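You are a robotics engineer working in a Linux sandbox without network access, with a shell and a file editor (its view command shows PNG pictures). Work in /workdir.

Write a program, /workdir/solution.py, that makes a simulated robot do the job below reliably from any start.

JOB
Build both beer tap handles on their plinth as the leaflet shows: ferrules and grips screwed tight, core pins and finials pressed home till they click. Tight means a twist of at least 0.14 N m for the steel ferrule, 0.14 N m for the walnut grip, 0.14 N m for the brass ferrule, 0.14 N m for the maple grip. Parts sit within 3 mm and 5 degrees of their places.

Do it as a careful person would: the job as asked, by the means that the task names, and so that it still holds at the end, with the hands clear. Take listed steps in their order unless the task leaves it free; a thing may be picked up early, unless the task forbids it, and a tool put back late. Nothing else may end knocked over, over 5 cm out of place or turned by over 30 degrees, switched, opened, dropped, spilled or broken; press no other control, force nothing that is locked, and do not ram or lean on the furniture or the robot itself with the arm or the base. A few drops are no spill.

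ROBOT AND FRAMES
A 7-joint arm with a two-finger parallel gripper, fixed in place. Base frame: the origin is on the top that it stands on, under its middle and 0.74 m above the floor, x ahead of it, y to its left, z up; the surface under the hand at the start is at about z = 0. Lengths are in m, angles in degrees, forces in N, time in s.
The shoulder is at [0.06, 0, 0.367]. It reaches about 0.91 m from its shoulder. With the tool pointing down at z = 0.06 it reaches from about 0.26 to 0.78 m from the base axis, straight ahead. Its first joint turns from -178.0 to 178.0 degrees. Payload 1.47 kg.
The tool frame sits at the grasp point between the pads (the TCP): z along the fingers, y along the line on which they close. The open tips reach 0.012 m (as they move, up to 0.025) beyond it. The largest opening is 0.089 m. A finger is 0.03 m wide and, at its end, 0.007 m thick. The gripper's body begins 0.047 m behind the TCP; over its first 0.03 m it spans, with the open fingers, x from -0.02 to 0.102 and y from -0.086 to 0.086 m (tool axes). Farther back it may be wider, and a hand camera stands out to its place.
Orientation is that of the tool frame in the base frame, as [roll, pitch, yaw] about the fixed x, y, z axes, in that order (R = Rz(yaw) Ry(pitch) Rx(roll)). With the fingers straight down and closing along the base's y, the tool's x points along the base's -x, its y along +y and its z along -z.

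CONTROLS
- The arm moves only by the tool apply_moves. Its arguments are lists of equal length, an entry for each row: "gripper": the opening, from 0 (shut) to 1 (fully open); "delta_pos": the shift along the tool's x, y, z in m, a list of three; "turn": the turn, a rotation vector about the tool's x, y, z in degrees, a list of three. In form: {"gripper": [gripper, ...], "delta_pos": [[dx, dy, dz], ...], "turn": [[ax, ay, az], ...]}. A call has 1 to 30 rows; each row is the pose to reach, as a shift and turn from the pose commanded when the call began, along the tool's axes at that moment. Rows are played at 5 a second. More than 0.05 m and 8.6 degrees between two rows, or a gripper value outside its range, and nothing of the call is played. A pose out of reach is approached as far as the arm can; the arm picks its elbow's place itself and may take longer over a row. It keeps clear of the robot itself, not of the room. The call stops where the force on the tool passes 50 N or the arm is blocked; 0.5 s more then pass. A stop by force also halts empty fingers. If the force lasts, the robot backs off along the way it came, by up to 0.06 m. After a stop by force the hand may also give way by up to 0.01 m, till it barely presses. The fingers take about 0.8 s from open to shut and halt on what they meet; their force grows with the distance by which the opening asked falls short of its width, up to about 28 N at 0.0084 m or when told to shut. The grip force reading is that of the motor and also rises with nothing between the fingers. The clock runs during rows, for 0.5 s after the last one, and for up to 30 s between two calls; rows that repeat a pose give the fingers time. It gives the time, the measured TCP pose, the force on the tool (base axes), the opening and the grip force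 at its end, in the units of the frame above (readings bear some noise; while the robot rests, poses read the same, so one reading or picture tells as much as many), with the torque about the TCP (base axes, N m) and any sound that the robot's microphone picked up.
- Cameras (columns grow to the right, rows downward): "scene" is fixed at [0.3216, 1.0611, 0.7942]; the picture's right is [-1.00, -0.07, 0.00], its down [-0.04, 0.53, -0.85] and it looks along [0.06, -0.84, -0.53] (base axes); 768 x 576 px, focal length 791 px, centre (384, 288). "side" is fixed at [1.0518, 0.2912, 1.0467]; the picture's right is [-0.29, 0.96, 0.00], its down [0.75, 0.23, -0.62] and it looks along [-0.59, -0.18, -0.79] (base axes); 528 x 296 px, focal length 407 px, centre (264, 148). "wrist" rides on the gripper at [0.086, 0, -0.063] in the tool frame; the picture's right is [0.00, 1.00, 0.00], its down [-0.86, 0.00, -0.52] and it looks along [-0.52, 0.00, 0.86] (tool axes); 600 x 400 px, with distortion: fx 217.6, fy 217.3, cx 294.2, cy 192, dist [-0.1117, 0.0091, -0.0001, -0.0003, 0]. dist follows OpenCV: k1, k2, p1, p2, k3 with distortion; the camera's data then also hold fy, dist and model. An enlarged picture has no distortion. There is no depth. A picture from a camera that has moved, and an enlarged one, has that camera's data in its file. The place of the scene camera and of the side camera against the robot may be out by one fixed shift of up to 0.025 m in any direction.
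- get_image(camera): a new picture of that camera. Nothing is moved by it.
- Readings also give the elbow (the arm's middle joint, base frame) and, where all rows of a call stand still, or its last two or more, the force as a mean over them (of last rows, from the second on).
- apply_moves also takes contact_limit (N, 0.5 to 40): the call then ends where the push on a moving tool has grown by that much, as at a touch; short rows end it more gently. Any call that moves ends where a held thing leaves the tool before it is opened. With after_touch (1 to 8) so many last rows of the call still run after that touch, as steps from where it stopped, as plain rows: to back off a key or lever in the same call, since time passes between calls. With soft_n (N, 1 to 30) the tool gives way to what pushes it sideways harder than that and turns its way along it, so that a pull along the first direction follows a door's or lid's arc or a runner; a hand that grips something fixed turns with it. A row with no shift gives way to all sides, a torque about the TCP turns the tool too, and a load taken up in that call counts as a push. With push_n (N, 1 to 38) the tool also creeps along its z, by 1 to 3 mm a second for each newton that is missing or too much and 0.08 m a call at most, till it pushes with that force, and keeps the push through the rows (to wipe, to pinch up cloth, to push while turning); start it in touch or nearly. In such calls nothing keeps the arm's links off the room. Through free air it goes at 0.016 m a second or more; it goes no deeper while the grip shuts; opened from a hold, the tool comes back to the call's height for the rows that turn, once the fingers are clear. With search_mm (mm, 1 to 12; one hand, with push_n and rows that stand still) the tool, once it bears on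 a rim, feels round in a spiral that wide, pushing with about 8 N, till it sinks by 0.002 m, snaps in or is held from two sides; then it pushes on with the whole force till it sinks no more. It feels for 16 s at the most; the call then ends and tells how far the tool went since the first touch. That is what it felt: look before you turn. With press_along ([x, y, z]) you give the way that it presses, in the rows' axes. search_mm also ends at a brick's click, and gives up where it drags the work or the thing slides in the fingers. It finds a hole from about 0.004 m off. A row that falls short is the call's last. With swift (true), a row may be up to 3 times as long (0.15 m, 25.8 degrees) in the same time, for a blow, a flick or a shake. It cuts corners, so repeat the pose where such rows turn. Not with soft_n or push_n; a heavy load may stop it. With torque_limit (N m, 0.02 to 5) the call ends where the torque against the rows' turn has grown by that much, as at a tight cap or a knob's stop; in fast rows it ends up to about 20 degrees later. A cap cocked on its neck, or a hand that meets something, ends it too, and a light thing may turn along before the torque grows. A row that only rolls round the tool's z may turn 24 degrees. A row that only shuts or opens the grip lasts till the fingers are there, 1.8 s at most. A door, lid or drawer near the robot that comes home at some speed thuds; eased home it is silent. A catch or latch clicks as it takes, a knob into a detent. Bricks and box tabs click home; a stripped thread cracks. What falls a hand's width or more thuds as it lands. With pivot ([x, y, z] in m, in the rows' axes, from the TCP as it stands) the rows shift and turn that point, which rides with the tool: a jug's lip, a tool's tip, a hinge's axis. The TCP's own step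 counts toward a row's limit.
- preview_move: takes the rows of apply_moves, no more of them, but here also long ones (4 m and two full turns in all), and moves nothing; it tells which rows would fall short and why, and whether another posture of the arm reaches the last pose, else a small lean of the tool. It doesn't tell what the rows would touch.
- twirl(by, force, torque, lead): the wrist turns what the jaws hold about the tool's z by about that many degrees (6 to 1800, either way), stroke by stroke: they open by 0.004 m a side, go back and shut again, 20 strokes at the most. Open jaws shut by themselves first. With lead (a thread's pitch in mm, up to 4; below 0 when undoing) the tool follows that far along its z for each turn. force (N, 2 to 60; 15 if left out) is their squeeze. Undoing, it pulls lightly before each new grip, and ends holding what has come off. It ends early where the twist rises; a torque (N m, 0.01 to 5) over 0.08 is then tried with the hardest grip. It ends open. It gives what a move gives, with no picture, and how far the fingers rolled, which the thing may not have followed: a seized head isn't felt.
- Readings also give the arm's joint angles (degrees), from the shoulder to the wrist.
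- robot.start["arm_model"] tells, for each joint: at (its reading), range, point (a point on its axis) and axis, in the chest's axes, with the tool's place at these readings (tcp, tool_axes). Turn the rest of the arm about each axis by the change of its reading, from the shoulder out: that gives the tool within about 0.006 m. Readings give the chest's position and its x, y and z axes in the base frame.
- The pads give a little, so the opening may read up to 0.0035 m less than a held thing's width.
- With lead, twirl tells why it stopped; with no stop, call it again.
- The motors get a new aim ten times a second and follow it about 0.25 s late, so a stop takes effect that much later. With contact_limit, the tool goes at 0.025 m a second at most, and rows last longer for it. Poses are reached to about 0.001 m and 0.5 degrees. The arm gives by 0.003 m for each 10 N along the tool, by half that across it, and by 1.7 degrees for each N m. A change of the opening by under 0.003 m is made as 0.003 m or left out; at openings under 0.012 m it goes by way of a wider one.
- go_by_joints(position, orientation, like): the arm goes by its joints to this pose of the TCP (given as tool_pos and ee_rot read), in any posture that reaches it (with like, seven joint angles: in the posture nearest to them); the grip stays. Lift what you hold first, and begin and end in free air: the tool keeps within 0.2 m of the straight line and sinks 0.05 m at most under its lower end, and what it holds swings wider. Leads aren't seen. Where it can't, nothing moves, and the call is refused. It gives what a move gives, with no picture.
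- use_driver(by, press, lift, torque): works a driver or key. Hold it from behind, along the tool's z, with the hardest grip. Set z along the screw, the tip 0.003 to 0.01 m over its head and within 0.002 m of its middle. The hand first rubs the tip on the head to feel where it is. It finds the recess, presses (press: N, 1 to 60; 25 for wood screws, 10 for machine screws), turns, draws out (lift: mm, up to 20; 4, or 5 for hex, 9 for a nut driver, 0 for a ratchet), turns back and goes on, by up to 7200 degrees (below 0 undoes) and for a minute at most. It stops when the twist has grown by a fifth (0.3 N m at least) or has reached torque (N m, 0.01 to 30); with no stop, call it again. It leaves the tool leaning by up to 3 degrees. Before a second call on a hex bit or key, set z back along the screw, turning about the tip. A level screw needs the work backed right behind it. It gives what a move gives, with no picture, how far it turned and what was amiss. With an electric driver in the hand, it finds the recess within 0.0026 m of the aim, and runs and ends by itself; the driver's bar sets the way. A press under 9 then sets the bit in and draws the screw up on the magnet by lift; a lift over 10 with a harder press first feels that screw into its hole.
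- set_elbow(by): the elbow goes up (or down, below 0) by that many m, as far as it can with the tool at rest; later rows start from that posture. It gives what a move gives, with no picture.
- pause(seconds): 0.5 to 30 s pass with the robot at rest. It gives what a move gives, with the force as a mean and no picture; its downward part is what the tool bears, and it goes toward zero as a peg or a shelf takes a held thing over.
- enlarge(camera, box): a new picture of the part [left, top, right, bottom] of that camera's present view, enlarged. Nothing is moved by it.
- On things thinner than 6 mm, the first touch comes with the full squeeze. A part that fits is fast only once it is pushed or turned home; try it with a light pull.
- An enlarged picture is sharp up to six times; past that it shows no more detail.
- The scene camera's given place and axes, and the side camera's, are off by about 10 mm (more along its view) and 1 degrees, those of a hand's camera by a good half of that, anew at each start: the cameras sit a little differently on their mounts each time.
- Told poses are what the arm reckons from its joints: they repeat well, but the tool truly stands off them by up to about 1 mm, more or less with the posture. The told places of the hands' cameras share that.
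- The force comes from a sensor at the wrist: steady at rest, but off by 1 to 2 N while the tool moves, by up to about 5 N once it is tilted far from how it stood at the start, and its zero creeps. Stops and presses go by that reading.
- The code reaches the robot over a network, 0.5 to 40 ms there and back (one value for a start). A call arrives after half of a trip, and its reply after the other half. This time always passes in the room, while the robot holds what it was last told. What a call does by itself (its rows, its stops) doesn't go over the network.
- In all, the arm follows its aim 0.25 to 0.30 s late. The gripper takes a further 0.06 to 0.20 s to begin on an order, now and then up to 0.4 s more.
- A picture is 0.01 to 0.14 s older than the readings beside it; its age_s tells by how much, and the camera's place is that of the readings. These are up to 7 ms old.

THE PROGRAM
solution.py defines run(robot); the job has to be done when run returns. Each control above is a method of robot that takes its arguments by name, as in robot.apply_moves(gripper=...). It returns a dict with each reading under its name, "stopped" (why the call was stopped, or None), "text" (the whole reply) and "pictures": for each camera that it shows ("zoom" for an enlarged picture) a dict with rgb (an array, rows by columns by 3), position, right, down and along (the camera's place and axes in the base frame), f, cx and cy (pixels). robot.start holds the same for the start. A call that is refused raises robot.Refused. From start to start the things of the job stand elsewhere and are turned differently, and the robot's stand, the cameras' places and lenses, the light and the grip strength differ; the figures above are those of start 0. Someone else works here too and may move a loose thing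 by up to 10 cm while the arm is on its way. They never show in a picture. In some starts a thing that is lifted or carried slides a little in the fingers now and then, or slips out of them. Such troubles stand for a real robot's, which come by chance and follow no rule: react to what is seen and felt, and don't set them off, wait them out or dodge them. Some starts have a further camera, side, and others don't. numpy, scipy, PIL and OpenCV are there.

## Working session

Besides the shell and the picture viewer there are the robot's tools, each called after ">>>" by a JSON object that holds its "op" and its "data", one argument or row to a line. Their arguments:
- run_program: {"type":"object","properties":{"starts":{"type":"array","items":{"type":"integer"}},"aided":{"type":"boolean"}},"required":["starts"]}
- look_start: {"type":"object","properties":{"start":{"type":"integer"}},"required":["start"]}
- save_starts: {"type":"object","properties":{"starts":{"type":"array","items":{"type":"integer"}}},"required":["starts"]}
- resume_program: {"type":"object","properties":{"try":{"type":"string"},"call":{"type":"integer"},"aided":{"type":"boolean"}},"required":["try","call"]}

Start 0 reads:
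clock: 0.0
tool_pos: [0.4168, 0.0687, 0.328]
ee_rot: [180.0, 0.0, 179.8]
force: [0.0, 0.0, 0.0]
ft_torque: [0.0, 0.0, 0.0]
grip_width: 0.0888
grasp_force: 0.0
joint angles: [85.7, -48.7, -59.3, 134.2, -41.0, 79.4, -133.0]
elbow: [0.0901, -0.2051, 0.5811]
chest position: [0.0001, -0.0001, 0.367]
chest axes: [[1.0, -0.0002, 0.0], [0.0002, 1.0, 0.0], [0.0, 0.0, 1.0]]
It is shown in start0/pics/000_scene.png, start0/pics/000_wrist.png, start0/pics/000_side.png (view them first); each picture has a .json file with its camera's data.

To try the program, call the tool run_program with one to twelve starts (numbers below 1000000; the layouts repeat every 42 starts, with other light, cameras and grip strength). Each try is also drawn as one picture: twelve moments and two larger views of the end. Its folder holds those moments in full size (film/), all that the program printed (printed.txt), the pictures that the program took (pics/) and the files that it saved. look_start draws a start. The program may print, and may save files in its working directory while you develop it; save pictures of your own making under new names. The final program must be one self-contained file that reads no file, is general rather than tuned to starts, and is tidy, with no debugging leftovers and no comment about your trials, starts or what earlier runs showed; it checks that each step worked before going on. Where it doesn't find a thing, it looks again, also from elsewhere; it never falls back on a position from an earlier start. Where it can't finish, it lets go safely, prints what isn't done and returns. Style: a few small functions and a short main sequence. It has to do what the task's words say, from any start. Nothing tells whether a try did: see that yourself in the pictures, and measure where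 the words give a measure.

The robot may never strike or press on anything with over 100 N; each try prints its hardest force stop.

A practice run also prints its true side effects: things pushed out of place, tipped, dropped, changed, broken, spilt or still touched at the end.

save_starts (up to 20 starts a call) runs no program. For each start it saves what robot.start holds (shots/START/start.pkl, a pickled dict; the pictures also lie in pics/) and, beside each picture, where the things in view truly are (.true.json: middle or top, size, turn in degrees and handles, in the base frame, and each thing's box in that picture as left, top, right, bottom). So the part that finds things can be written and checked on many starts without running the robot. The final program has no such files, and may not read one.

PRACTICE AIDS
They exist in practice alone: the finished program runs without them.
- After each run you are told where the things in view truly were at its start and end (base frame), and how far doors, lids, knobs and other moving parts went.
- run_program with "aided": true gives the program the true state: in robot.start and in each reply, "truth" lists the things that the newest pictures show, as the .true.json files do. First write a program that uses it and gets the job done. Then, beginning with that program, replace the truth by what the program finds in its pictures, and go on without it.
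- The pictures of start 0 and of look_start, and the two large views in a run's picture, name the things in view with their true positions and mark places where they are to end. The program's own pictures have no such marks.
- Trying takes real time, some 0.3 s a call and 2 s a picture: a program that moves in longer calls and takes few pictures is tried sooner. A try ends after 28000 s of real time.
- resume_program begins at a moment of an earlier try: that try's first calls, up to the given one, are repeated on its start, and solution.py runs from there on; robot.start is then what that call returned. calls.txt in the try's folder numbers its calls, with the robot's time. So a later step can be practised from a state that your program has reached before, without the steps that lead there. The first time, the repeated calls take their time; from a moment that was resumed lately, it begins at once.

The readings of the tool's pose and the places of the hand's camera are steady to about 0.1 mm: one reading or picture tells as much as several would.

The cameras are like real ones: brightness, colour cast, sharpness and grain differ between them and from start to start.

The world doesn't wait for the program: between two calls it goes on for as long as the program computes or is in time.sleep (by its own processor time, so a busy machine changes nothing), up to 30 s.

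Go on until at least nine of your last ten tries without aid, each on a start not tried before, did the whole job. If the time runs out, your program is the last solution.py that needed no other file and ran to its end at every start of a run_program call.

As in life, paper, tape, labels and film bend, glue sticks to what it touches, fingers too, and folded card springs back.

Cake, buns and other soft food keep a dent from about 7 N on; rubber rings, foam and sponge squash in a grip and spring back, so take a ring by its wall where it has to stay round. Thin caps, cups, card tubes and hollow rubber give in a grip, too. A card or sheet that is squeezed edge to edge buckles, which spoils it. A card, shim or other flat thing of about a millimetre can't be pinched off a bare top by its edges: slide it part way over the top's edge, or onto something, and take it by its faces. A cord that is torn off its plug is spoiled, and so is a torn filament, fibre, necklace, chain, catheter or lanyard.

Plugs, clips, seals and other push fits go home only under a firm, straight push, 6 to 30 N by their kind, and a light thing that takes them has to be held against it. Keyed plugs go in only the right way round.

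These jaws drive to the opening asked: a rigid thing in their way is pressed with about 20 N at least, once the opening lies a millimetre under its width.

```bash
cd /workdir; ls -laR . | head -50; for f in start0/pics/*.json; do echo $f; cat $f; echo; done; nproc; free -g; python3 -c "import cv2, scipy, numpy, sys; print(cv2.__version__, scipy.__version__, numpy.__version__, sys.version)"
```

```text
.:
total 16
drwxr-xr-x  4 agent agent 4096 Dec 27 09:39 .
drwxr-xr-x 22 root  root  4096 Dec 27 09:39 ..
drwxr-xr-x  2 agent agent 4096 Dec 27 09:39 pics
drwxr-xr-x  3 agent agent 4096 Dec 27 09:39 start0

./pics:
total 8
drwxr-xr-x 2 agent agent 4096 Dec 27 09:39 .
drwxr-xr-x 4 agent agent 4096 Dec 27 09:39 ..

./start0:
total 12
drwxr-xr-x 3 agent agent 4096 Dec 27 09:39 .
drwxr-xr-x 4 agent agent 4096 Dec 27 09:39 ..
drwxr-xr-x 2 agent agent 4096 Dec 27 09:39 pics

./start0/pics:
total 1284
drwxr-xr-x 2 agent agent   4096 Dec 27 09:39 .
drwxr-xr-x 3 agent agent   4096 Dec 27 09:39 ..
-rw-r--r-- 1 agent agent    197 Jan  1  1970 000_scene.json
-rw-r--r-- 1 agent agent 692649 Jan  1  1970 000_scene.png
-rw-r--r-- 1 agent agent    197 Jan  1  1970 000_side.json
-rw-r--r-- 1 agent agent 243051 Jan  1  1970 000_side.png
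-rw-r--r-- 1 agent agent    275 Jan  1  1970 000_wrist.json
-rw-r--r-- 1 agent agent 348807 Jan  1  1970 000_wrist.png
start0/pics/000_scene.json
{"position": [0.3216, 1.0611, 0.7942], "right": [-0.9973, -0.0733, 0.0], "down": [-0.0391, 0.5312, -0.8463], "along": [0.0621, -0.8441, -0.5327], "f": 791.3, "cx": 384.0, "cy": 288.0, "age_s": 0.1}
start0/pics/000_side.json
{"position": [1.0518, 0.2912, 1.0467], "right": [-0.2934, 0.956, 0.0], "down": [0.7536, 0.2312, -0.6153], "along": [-0.5883, -0.1805, -0.7883], "f": 406.6, "cx": 264.0, "cy": 148.0, "age_s": 0.095}
start0/pics/000_wrist.json
{"position": [0.331, 0.0681, 0.3912], "right": [0.0024, 1.0, 0.0006], "down": [0.8564, -0.0024, 0.5163], "along": [0.5163, -0.0007, -0.8564], "f": 217.6, "cx": 294.2, "cy": 192.0, "fy": 217.3, "dist": [-0.1117, 0.0091, -0.0001, -0.0003, 0], "model": "radial", "age_s": 0.016}
2
               total        used        free      shared  buff/cache   available
Mem:               3           0           3           0           0           3
Swap:              0           0           0
4.12.0 1.16.1 2.3.5 3.13.15 (main, Aug  5 2026, 12:25:43) [GCC 15.3.0]
```

View /workdir/start0/pics/000_scene.png

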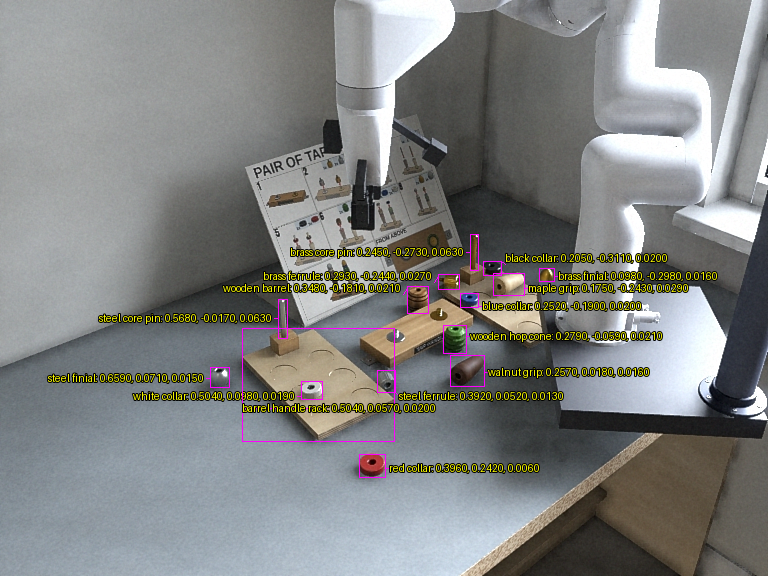

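View /workdir/start0/pics/000_wrist.png

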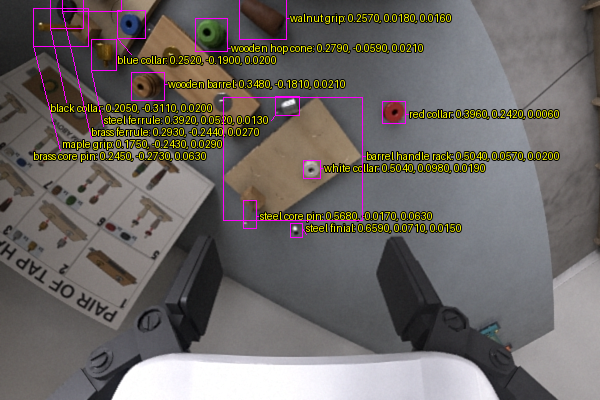

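View /workdir/start0/pics/000_side.png

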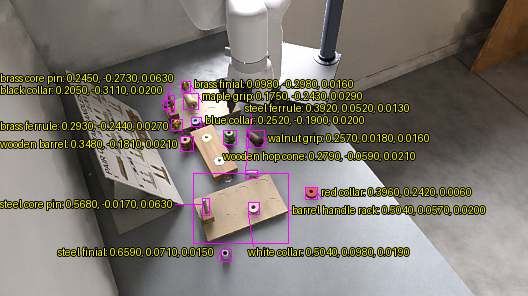

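>>> {"op": "save_starts", "data": {
  "starts": [0,1,2,3,4,5,6,7,8,9,10,11,12,13,14,15,16,17,18,19]
}}

```text
shots/0: start.pkl, pics/000_scene.true.json, pics/000_wrist.true.json, pics/000_side.true.json
shots/1: start.pkl, pics/000_scene.true.json, pics/000_wrist.true.json, pics/000_side.true.json
shots/2: start.pkl, pics/000_scene.true.json, pics/000_wrist.true.json, pics/000_side.true.json
shots/3: start.pkl, pics/000_scene.true.json, pics/000_wrist.true.json, pics/000_side.true.json
shots/4: start.pkl, pics/000_scene.true.json, pics/000_wrist.true.json, pics/000_side.true.json
shots/5: start.pkl, pics/000_scene.true.json, pics/000_wrist.true.json, pics/000_side.true.json
shots/6: start.pkl, pics/000_scene.true.json, pics/000_wrist.true.json, pics/000_side.true.json
shots/7: start.pkl, pics/000_scene.true.json, pics/000_wrist.true.json, pics/000_side.true.json
shots/8: start.pkl, pics/000_scene.true.json, pics/000_wrist.true.json, pics/000_side.true.json
shots/9: start.pkl, pics/000_scene.true.json, pics/000_wrist.true.json, pics/000_side.true.json
shots/10: start.pkl, pics/000_scene.true.json, pics/000_wrist.true.json, pics/000_side.true.json
shots/11: start.pkl, pics/000_scene.true.json, pics/000_wrist.true.json, pics/000_side.true.json
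shots/12: start.pkl, pics/000_scene.true.json, pics/000_wrist.true.json, pics/000_side.true.json
shots/13: start.pkl, pics/000_scene.true.json, pics/000_wrist.true.json, pics/000_side.true.json
shots/14: start.pkl, pics/000_scene.true.json, pics/000_wrist.true.json, pics/000_side.true.json
shots/15: start.pkl, pics/000_scene.true.json, pics/000_wrist.true.json, pics/000_side.true.json
shots/16: start.pkl, pics/000_scene.true.json, pics/000_wrist.true.json, pics/000_side.true.json
shots/17: start.pkl, pics/000_scene.true.json, pics/000_wrist.true.json, pics/000_side.true.json
shots/18: start.pkl, pics/000_scene.true.json, pics/000_wrist.true.json, pics/000_side.true.json
shots/19: start.pkl, pics/000_scene.true.json, pics/000_wrist.true.json, pics/000_side.true.json
```

```bash
cd /workdir; ls -R shots | head -30; cat shots/0/pics/*scene.true.json; python3 -c "
import pickle
d=pickle.load(open('shots/0/start.pkl','rb'))
for k,v in d.items():
    if k=='pictures':
        for c,p in v.items(): print(c,{a:(b.shape if hasattr(b,'shape') else b) for a,b in p.items()})
    else: print(k,v)
"
```

```text
shots:
0
1
10
11
12
13
14
15
16
17
18
19
2
3
4
5
6
7
8
9

shots/0:
pics
start.pkl

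shots/0/pics:
000_scene.json
000_scene.png
000_scene.true.json
{"time_s": 0.0, "things": [{"name": "red collar", "centre": [0.396, 0.242, 0.006], "size": [0.036, 0.036, 0.012], "yaw": 134.0, "tilt": 0, "foot_top_z": [0.0, 0.012], "box": [359, 454, 385, 477]}, {"name": "white collar", "centre": [0.504, 0.098, 0.019], "size": [0.032, 0.032, 0.012], "yaw": -33.0, "tilt": 6, "foot_top_z": [0.011, 0.028], "box": [301, 381, 322, 399]}, {"name": "wooden barrel", "centre": [0.348, -0.181, 0.021], "size": [0.04, 0.04, 0.042], "yaw": -93.0, "tilt": 0, "foot_top_z": [0.0, 0.042], "box": [407, 286, 428, 313]}, {"name": "black collar", "centre": [0.205, -0.311, 0.02], "size": [0.036, 0.036, 0.012], "yaw": -133.0, "tilt": 0, "foot_top_z": [0.014, 0.026], "box": [483, 261, 501, 275]}, {"name": "blue collar", "centre": [0.252, -0.19, 0.02], "size": [0.032, 0.032, 0.012], "yaw": -158.0, "tilt": 0, "foot_top_z": [0.014, 0.026], "box": [460, 293, 478, 307]}, {"name": "wooden hop cone", "centre": [0.279, -0.059, 0.021], "size": [0.041, 0.041, 0.042], "yaw": -153.0, "tilt": 0, "foot_top_z": [0.0, 0.042], "box": [443, 325, 466, 353]}, {"name": "steel ferrule", "centre": [0.392, 0.052, 0.013], "size": [0.026, 0.026, 0.037], "yaw": -90.0, "tilt": 90, "foot_top_z": [0.0, 0.026], "box": [377, 370, 395, 392]}, {"name": "walnut grip", "centre": [0.257, 0.018, 0.016], "size": [0.034, 0.034, 0.062], "yaw": 155.0, "tilt": 85, "foot_top_z": [-0.01, 0.041], "box": [450, 355, 484, 386]}, {"name": "steel core pin", "centre": [0.568, -0.017, 0.063], "size": [0.01, 0.01, 0.098], "yaw": 40.0, "tilt": 0, "foot_top_z": [0.014, 0.112], "box": [278, 299, 287, 338]}, {"name": "steel finial", "centre": [0.659, 0.071, 0.015], "size": [0.029, 0.029, 0.029], "yaw": 7.0, "tilt": 180, "foot_top_z": [0.0, 0.029], "box":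 [210, 367, 229, 387]}, {"name": "brass ferrule", "centre": [0.293, -0.244, 0.027], "size": [0.026, 0.026, 0.037], "yaw": -12.0, "tilt": 90, "foot_top_z": [0.014, 0.04], "box": [438, 274, 459, 289]}, {"name": "maple grip", "centre": [0.175, -0.243, 0.029], "size": [0.034, 0.034, 0.062], "yaw": -133.0, "tilt": 84, "foot_top_z": [0.009, 0.05], "box": [493, 273, 524, 295]}, {"name": "brass core pin", "centre": [0.245, -0.273, 0.063], "size": [0.01, 0.01, 0.098], "yaw": 43.0, "tilt": 0, "foot_top_z": [0.014, 0.112], "box": [470, 234, 478, 270]}, {"name": "brass finial", "centre": [0.098, -0.298, 0.016], "size": [0.028, 0.028, 0.032], "yaw": -176.0, "tilt": 0, "foot_top_z": [0.0, 0.032], "box": [539, 268, 554, 281]}, {"name": "barrel handle rack", "centre": [0.504, 0.057, 0.02], "size": [0.14, 0.24, 0.04], "yaw": -140.0, "tilt": 0, "foot_top_z": [0.0, 0.04], "box": [242, 328, 394, 441]}]}stopped None
text clock: 0.0
tool_pos: [0.4168, 0.0687, 0.328]
ee_rot: [180.0, 0.0, 179.8]
force: [0.0, 0.0, 0.0]
ft_torque: [0.0, 0.0, 0.0]
grip_width: 0.0888
grasp_force: 0.0
joint angles: [85.7, -48.7, -59.3, 134.2, -41.0, 79.4, -133.0]
elbow: [0.0901, -0.2051, 0.5811]
chest position: [0.0001, -0.0001, 0.367]
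chest axes: [[1.0, -0.0002, 0.0], [0.0002, 1.0, 0.0], [0.0, 0.0, 1.0]]
clock 0.0
tool_pos [0.4168, 0.0687, 0.328]
ee_rot [180.0, 0.0, 179.8]
force [0.0, 0.0, 0.0]
ft_torque [0.0, 0.0, 0.0]
grip_width 0.0888
grasp_force 0.0
joint angles [85.7, -48.7, -59.3, 134.2, -41.0, 79.4, -133.0]
elbow [0.0901, -0.2051, 0.5811]
chest position [0.0001, -0.0001, 0.367]
chest axes [[1.0, -0.0002, 0.0], [0.0002, 1.0, 0.0], [0.0, 0.0, 1.0]]
scene {'position': (3,), 'right': (3,), 'down': (3,), 'along': (3,), 'f': 791.3, 'cx': 384.0, 'cy': 288.0, 'age_s': 0.1, 'rgb': (576, 768, 3)}
wrist {'position': (3,), 'right': (3,), 'down': (3,), 'along': (3,), 'f': 217.6, 'cx': 294.2, 'cy': 192.0, 'fy': 217.3, 'dist': (5,), 'model': 'radial', 'age_s': 0.016, 'rgb': (400, 600, 3)}
side {'position': (3,), 'right': (3,), 'down': (3,), 'along': (3,), 'f': 406.6, 'cx': 264.0, 'cy': 148.0, 'age_s': 0.095, 'rgb': (296, 528, 3)}
arm_model {'at': [85.69, -48.71, -59.27, 134.16, -41.03, 79.37, -133.03], 'range': [[-175.0, 175.0], [-116.0, 118.0], [-175.0, 175.0], [-3.0, 181.0], [-175.0, 175.0], [-95.0, 178.0], [-175.0, 175.0]], 'point': [[0.06, 0.0, 0.0], [0.06, 0.0, 0.0], [0.0434, -0.2195, 0.1934], [0.0898, -0.2053, 0.2135], [0.3646, 0.0132, 0.2079], [0.3646, 0.0132, 0.2079], [0.4166, 0.0687, 0.1109]], 'axis': [[0.0, 0.0, 1.0], [-0.9972, 0.0752, 0.0], [-0.0565, -0.7493, 0.6599], [-0.4669, 0.604, 0.6459], [0.6725, 0.7168, -0.1842], [-0.7291, 0.6844, 0.0008], [-0.0004, 0.0008, -1.0]], 'slides': [False, False, False, False, False, False, False], 'tcp': [0.4165, 0.0688, -0.0389], 'tool_axes': [[-1.0, 0.0027, 0.0004], [0.0027, 1.0, 0.0008], [-0.0004, 0.0008, -1.0]]}
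```

>>> {"op": "save_starts", "data": {
  "starts": [20,21,22,23,24,25,26,27,28,29,30,31,32,33,34,35,36,37,38,39]
}}

```text
shots/20: start.pkl, pics/000_scene.true.json, pics/000_wrist.true.json, pics/000_side.true.json
shots/21: start.pkl, pics/000_scene.true.json, pics/000_wrist.true.json, pics/000_side.true.json
shots/22: start.pkl, pics/000_scene.true.json, pics/000_wrist.true.json, pics/000_side.true.json
shots/23: start.pkl, pics/000_scene.true.json, pics/000_wrist.true.json, pics/000_side.true.json
shots/24: start.pkl, pics/000_scene.true.json, pics/000_wrist.true.json, pics/000_side.true.json
shots/25: start.pkl, pics/000_scene.true.json, pics/000_wrist.true.json, pics/000_side.true.json
shots/26: start.pkl, pics/000_scene.true.json, pics/000_wrist.true.json, pics/000_side.true.json
shots/27: start.pkl, pics/000_scene.true.json, pics/000_wrist.true.json, pics/000_side.true.json
shots/28: start.pkl, pics/000_scene.true.json, pics/000_wrist.true.json, pics/000_side.true.json
shots/29: start.pkl, pics/000_scene.true.json, pics/000_wrist.true.json, pics/000_side.true.json
shots/30: start.pkl, pics/000_scene.true.json, pics/000_wrist.true.json, pics/000_side.true.json
shots/31: start.pkl, pics/000_scene.true.json, pics/000_wrist.true.json, pics/000_side.true.json
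shots/32: start.pkl, pics/000_scene.true.json, pics/000_wrist.true.json, pics/000_side.true.json
shots/33: start.pkl, pics/000_scene.true.json, pics/000_wrist.true.json, pics/000_side.true.json
shots/34: start.pkl, pics/000_scene.true.json, pics/000_wrist.true.json, pics/000_side.true.json
shots/35: start.pkl, pics/000_scene.true.json, pics/000_wrist.true.json, pics/000_side.true.json
shots/36: start.pkl, pics/000_scene.true.json, pics/000_wrist.true.json, pics/000_side.true.json
shots/37: start.pkl, pics/000_scene.true.json, pics/000_wrist.true.json, pics/000_side.true.json
shots/38: start.pkl, pics/000_scene.true.json, pics/000_wrist.true.json, pics/000_side.true.json
shots/39: start.pkl, pics/000_scene.true.json, pics/000_wrist.true.json, pics/000_side.true.json
```

```bash
cd /workdir; mkdir -p v; python3 -c "
import cv2, numpy as np
for k in range(2):
    ims=[cv2.imread(f'shots/{i}/pics/000_scene.png') for i in range(k*6,k*6+6)]
    cv2.imwrite(f'v/m{k}.png', np.vstack([np.hstack(ims[:3]),np.hstack(ims[3:])]))
"; cat shots/0/pics/*wrist.true.json; echo; cat shots/0/pics/*side.true.json
```

```text
{"time_s": 0.0, "things": [{"name": "red collar", "centre": [0.396, 0.242, 0.006], "size": [0.036, 0.036, 0.012], "yaw": 134.0, "tilt": 0, "foot_top_z": [0.0, 0.012], "box": [382, 101, 405, 123]}, {"name": "white collar", "centre": [0.504, 0.098, 0.019], "size": [0.032, 0.032, 0.012], "yaw": -33.0, "tilt": 6, "foot_top_z": [0.011, 0.028], "box": [303, 160, 320, 178]}, {"name": "wooden barrel", "centre": [0.348, -0.181, 0.021], "size": [0.04, 0.04, 0.042], "yaw": -93.0, "tilt": 0, "foot_top_z": [0.0, 0.042], "box": [131, 72, 164, 100]}, {"name": "black collar", "centre": [0.205, -0.311, 0.02], "size": [0.036, 0.036, 0.012], "yaw": -133.0, "tilt": 0, "foot_top_z": [0.014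, 0.026], "box": [50, -8, 83, 28]}, {"name": "blue collar", "centre": [0.252, -0.19, 0.02], "size": [0.032, 0.032, 0.012], "yaw": -158.0, "tilt": 0, "foot_top_z": [0.014, 0.026], "box": [117, 10, 145, 38]}, {"name": "wooden hop cone", "centre": [0.279, -0.059, 0.021], "size": [0.041, 0.041, 0.042], "yaw": -153.0, "tilt": 0, "foot_top_z": [0.0, 0.042], "box": [195, 18, 227, 51]}, {"name": "steel ferrule", "centre": [0.392, 0.052, 0.013], "size": [0.026, 0.026, 0.037], "yaw": -90.0, "tilt": 90, "foot_top_z": [0.0, 0.026], "box": [275, 96, 299, 115]}, {"name": "walnut grip", "centre": [0.257, 0.018, 0.016], "size": [0.034, 0.034, 0.062], "yaw": 155.0, "tilt": 85, "foot_top_z": [-0.01, 0.041], "box": [239, -4, 286, 39]}, {"name": "steel core pin", "centre": [0.568, -0.017, 0.063], "size": [0.01, 0.01, 0.098], "yaw": 40.0, "tilt": 0, "foot_top_z": [0.014, 0.112], "box": [243, 200, 256, 228]}, {"name": "steel finial", "centre": [0.659, 0.071, 0.015], "size": [0.029, 0.029, 0.029], "yaw": 7.0, "tilt": 180, "foot_top_z": [0.0, 0.029], "box": [290, 223, 302, 237]}, {"name": "brass ferrule", "centre": [0.293, -0.244, 0.027], "size": [0.026, 0.026, 0.037], "yaw": -12.0, "tilt": 90, "foot_top_z": [0.014, 0.04], "box": [91, 39, 116, 70]}, {"name": "maple grip", "centre": [0.175, -0.243, 0.029], "size": [0.034, 0.034, 0.062], "yaw": -133.0, "tilt": 84, "foot_top_z": [0.009, 0.05], "box": [62, -41, 121, 11]}, {"name": "brass core pin", "centre": [0.245, -0.273, 0.063], "size": [0.01, 0.01, 0.098], "yaw": 43.0, "tilt": 0, "foot_top_z": [0.014, 0.112], "box": [33, 8, 88, 46]}, {"name": "brass finial", "centre": [0.098, -0.298, 0.016], "size": [0.028, 0.028, 0.032], "yaw": -176.0, "tilt": 0, "foot_top_z": [0.0, 0.032]}, {"name": "barrel handle rack", "centre": [0.504, 0.057, 0.02], "size":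 [0.14, 0.24, 0.04], "yaw": -140.0, "tilt": 0, "foot_top_z": [0.0, 0.04], "box": [223, 97, 362, 220]}]}
{"time_s": 0.0, "things": [{"name": "red collar", "centre": [0.396, 0.242, 0.006], "size": [0.036, 0.036, 0.012], "yaw": 134.0, "tilt": 0, "foot_top_z": [0.0, 0.012], "box": [305, 187, 317, 199]}, {"name": "white collar", "centre": [0.504, 0.098, 0.019], "size": [0.032, 0.032, 0.012], "yaw": -33.0, "tilt": 6, "foot_top_z": [0.011, 0.028], "box": [248, 202, 259, 214]}, {"name": "wooden barrel", "centre": [0.348, -0.181, 0.021], "size": [0.04, 0.04, 0.042], "yaw": -93.0, "tilt": 0, "foot_top_z": [0.0, 0.042], "box": [180, 136, 193, 151]}, {"name": "black collar", "centre": [0.205, -0.311, 0.02], "size": [0.036, 0.036, 0.012], "yaw": -133.0, "tilt": 0, "foot_top_z": [0.014, 0.026], "box": [163, 100, 174, 109]}, {"name": "blue collar", "centre": [0.252, -0.19, 0.02], "size": [0.032, 0.032, 0.012], "yaw": -158.0, "tilt": 0, "foot_top_z": [0.014, 0.026], "box": [191, 117, 201, 126]}, {"name": "wooden hop cone", "centre": [0.279, -0.059, 0.021], "size": [0.041, 0.041, 0.042], "yaw": -153.0, "tilt": 0, "foot_top_z": [0.0, 0.042], "box": [223, 130, 236, 144]}, {"name": "steel ferrule", "centre": [0.392, 0.052, 0.013], "size": [0.026, 0.026, 0.037], "yaw": -90.0, "tilt": 90, "foot_top_z": [0.0, 0.026], "box": [245, 170, 257, 178]}, {"name": "walnut grip", "centre": [0.257, 0.018, 0.016], "size": [0.034, 0.034, 0.062], "yaw": 155.0, "tilt": 85, "foot_top_z": [-0.01, 0.041], "box": [246, 130, 264, 147]}, {"name": "steel core pin", "centre": [0.568, -0.017, 0.063], "size": [0.01, 0.01, 0.098], "yaw": 40.0, "tilt": 0, "foot_top_z": [0.014, 0.112], "box": [202, 198, 209, 215]}, {"name": "steel finial", "centre": [0.659, 0.071, 0.015], "size": [0.029, 0.029, 0.029], "yaw": 7.0, "tilt":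 180, "foot_top_z": [0.0, 0.029], "box": [220, 249, 231, 261]}, {"name": "brass ferrule", "centre": [0.293, -0.244, 0.027], "size": [0.026, 0.026, 0.037], "yaw": -12.0, "tilt": 90, "foot_top_z": [0.014, 0.04], "box": [171, 119, 182, 130]}, {"name": "maple grip", "centre": [0.175, -0.243, 0.029], "size": [0.034, 0.034, 0.062], "yaw": -133.0, "tilt": 84, "foot_top_z": [0.009, 0.05], "box": [183, 93, 198, 109]}, {"name": "brass core pin", "centre": [0.245, -0.273, 0.063], "size": [0.01, 0.01, 0.098], "yaw": 43.0, "tilt": 0, "foot_top_z": [0.014, 0.112], "box": [167, 95, 174, 112]}, {"name": "brass finial", "centre": [0.098, -0.298, 0.016], "size": [0.028, 0.028, 0.032], "yaw": -176.0, "tilt": 0, "foot_top_z": [0.0, 0.032], "box": [181, 81, 190, 91]}, {"name": "barrel handle rack", "centre": [0.504, 0.057, 0.02], "size": [0.14, 0.24, 0.04], "yaw": -140.0, "tilt": 0, "foot_top_z": [0.0, 0.04], "box": [193, 173, 288, 243]}]}
```

View /workdir/v/m0.png

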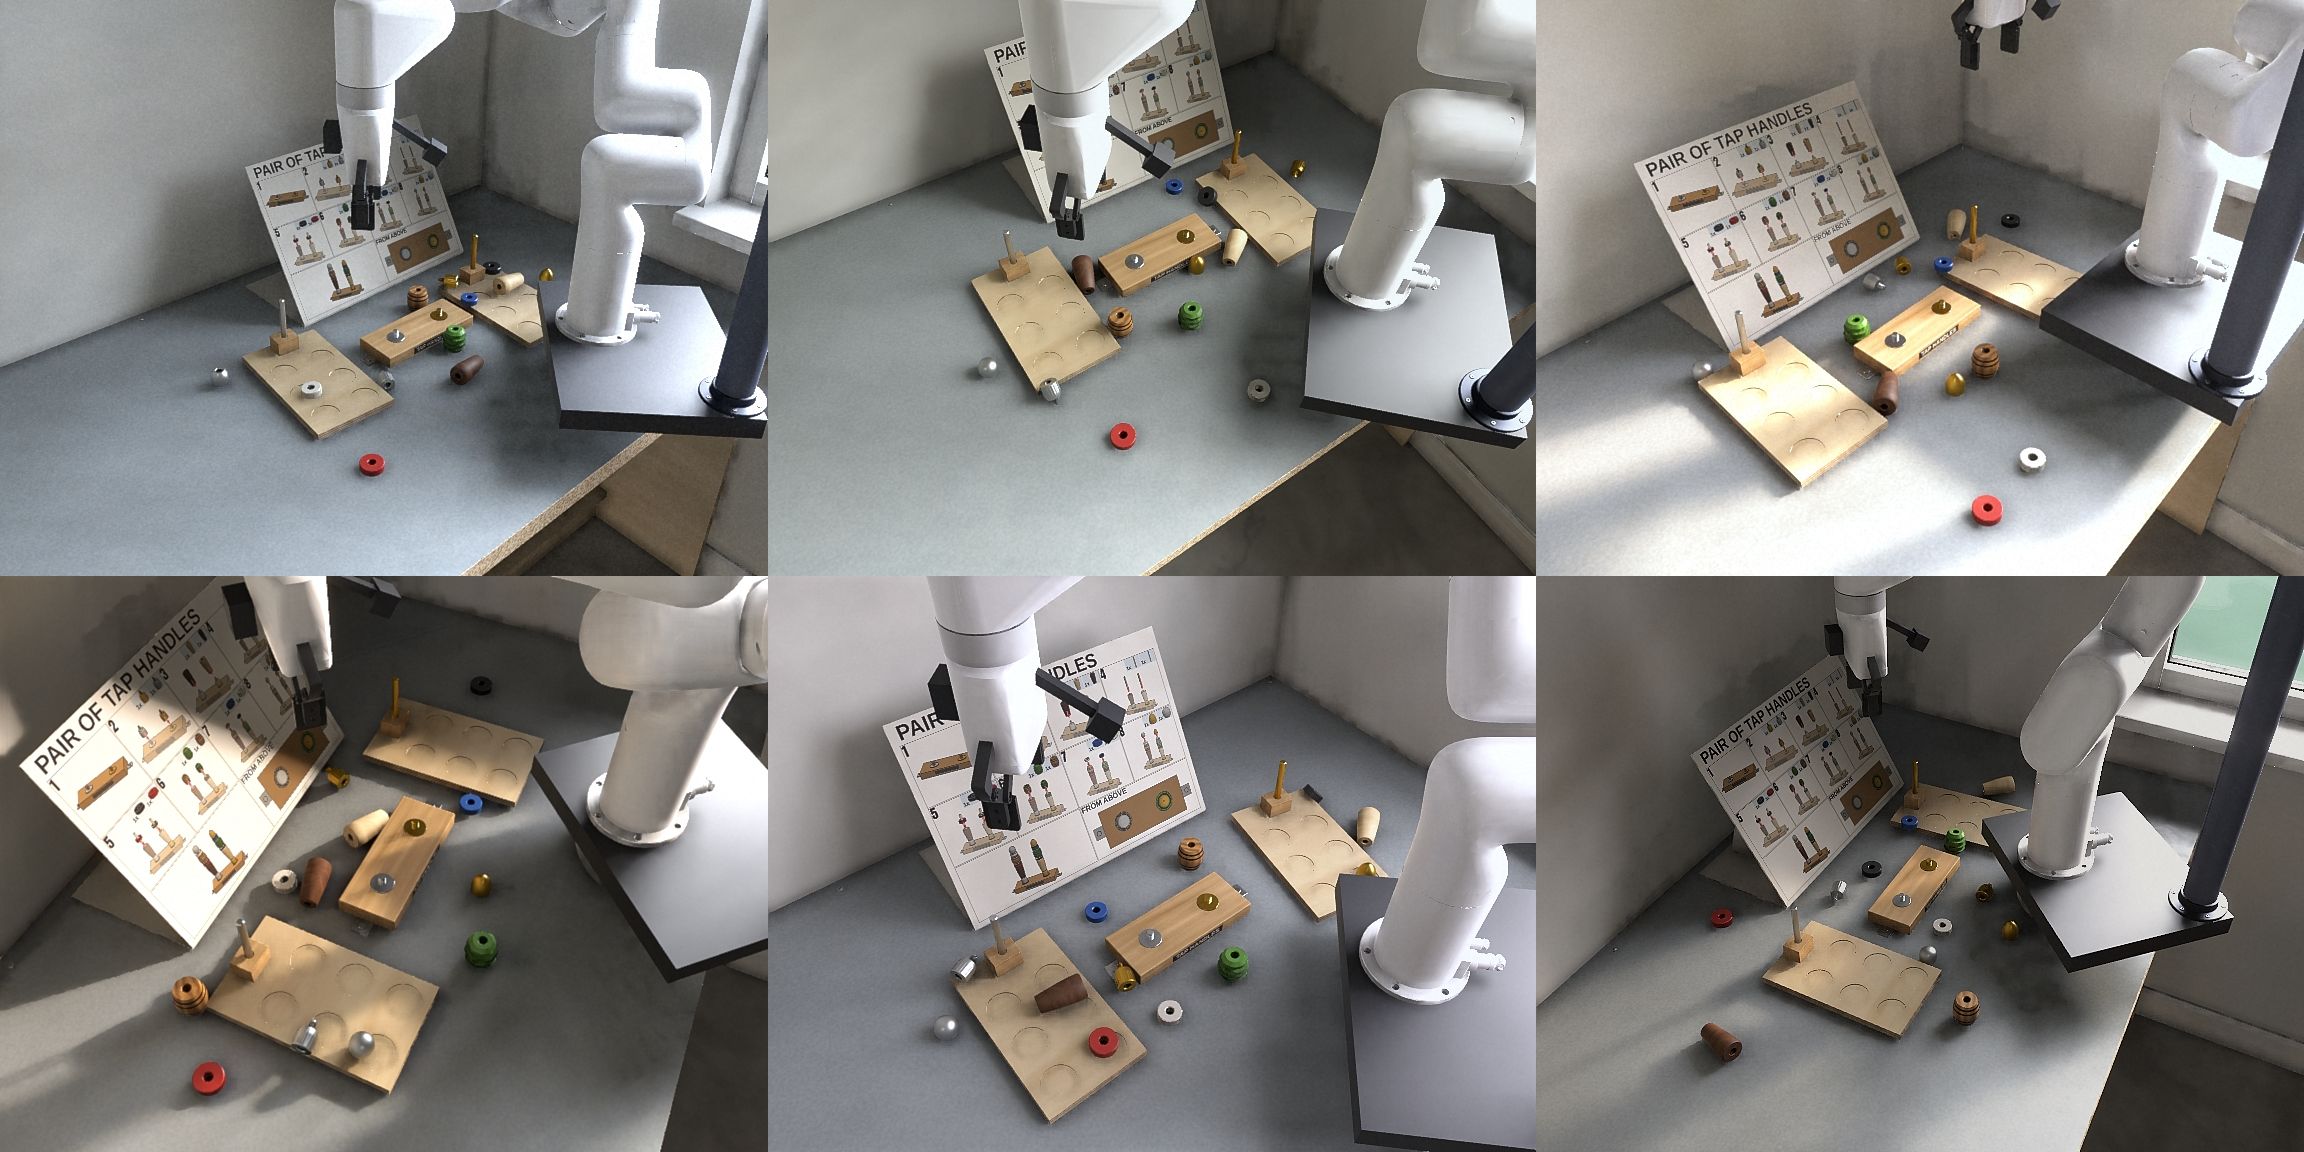

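>>> {"op": "save_starts", "data": {
  "starts": [40,41,42,43,44,45,46,47]
}}

```text
shots/40: start.pkl, pics/000_scene.true.json, pics/000_wrist.true.json, pics/000_side.true.json
shots/41: start.pkl, pics/000_scene.true.json, pics/000_wrist.true.json, pics/000_side.true.json
shots/42: start.pkl, pics/000_scene.true.json, pics/000_wrist.true.json, pics/000_side.true.json
shots/43: start.pkl, pics/000_scene.true.json, pics/000_wrist.true.json, pics/000_side.true.json
shots/44: start.pkl, pics/000_scene.true.json, pics/000_wrist.true.json, pics/000_side.true.json
shots/45: start.pkl, pics/000_scene.true.json, pics/000_wrist.true.json, pics/000_side.true.json
shots/46: start.pkl, pics/000_scene.true.json, pics/000_wrist.true.json, pics/000_side.true.json
shots/47: start.pkl, pics/000_scene.true.json, pics/000_wrist.true.json, pics/000_side.true.json
```

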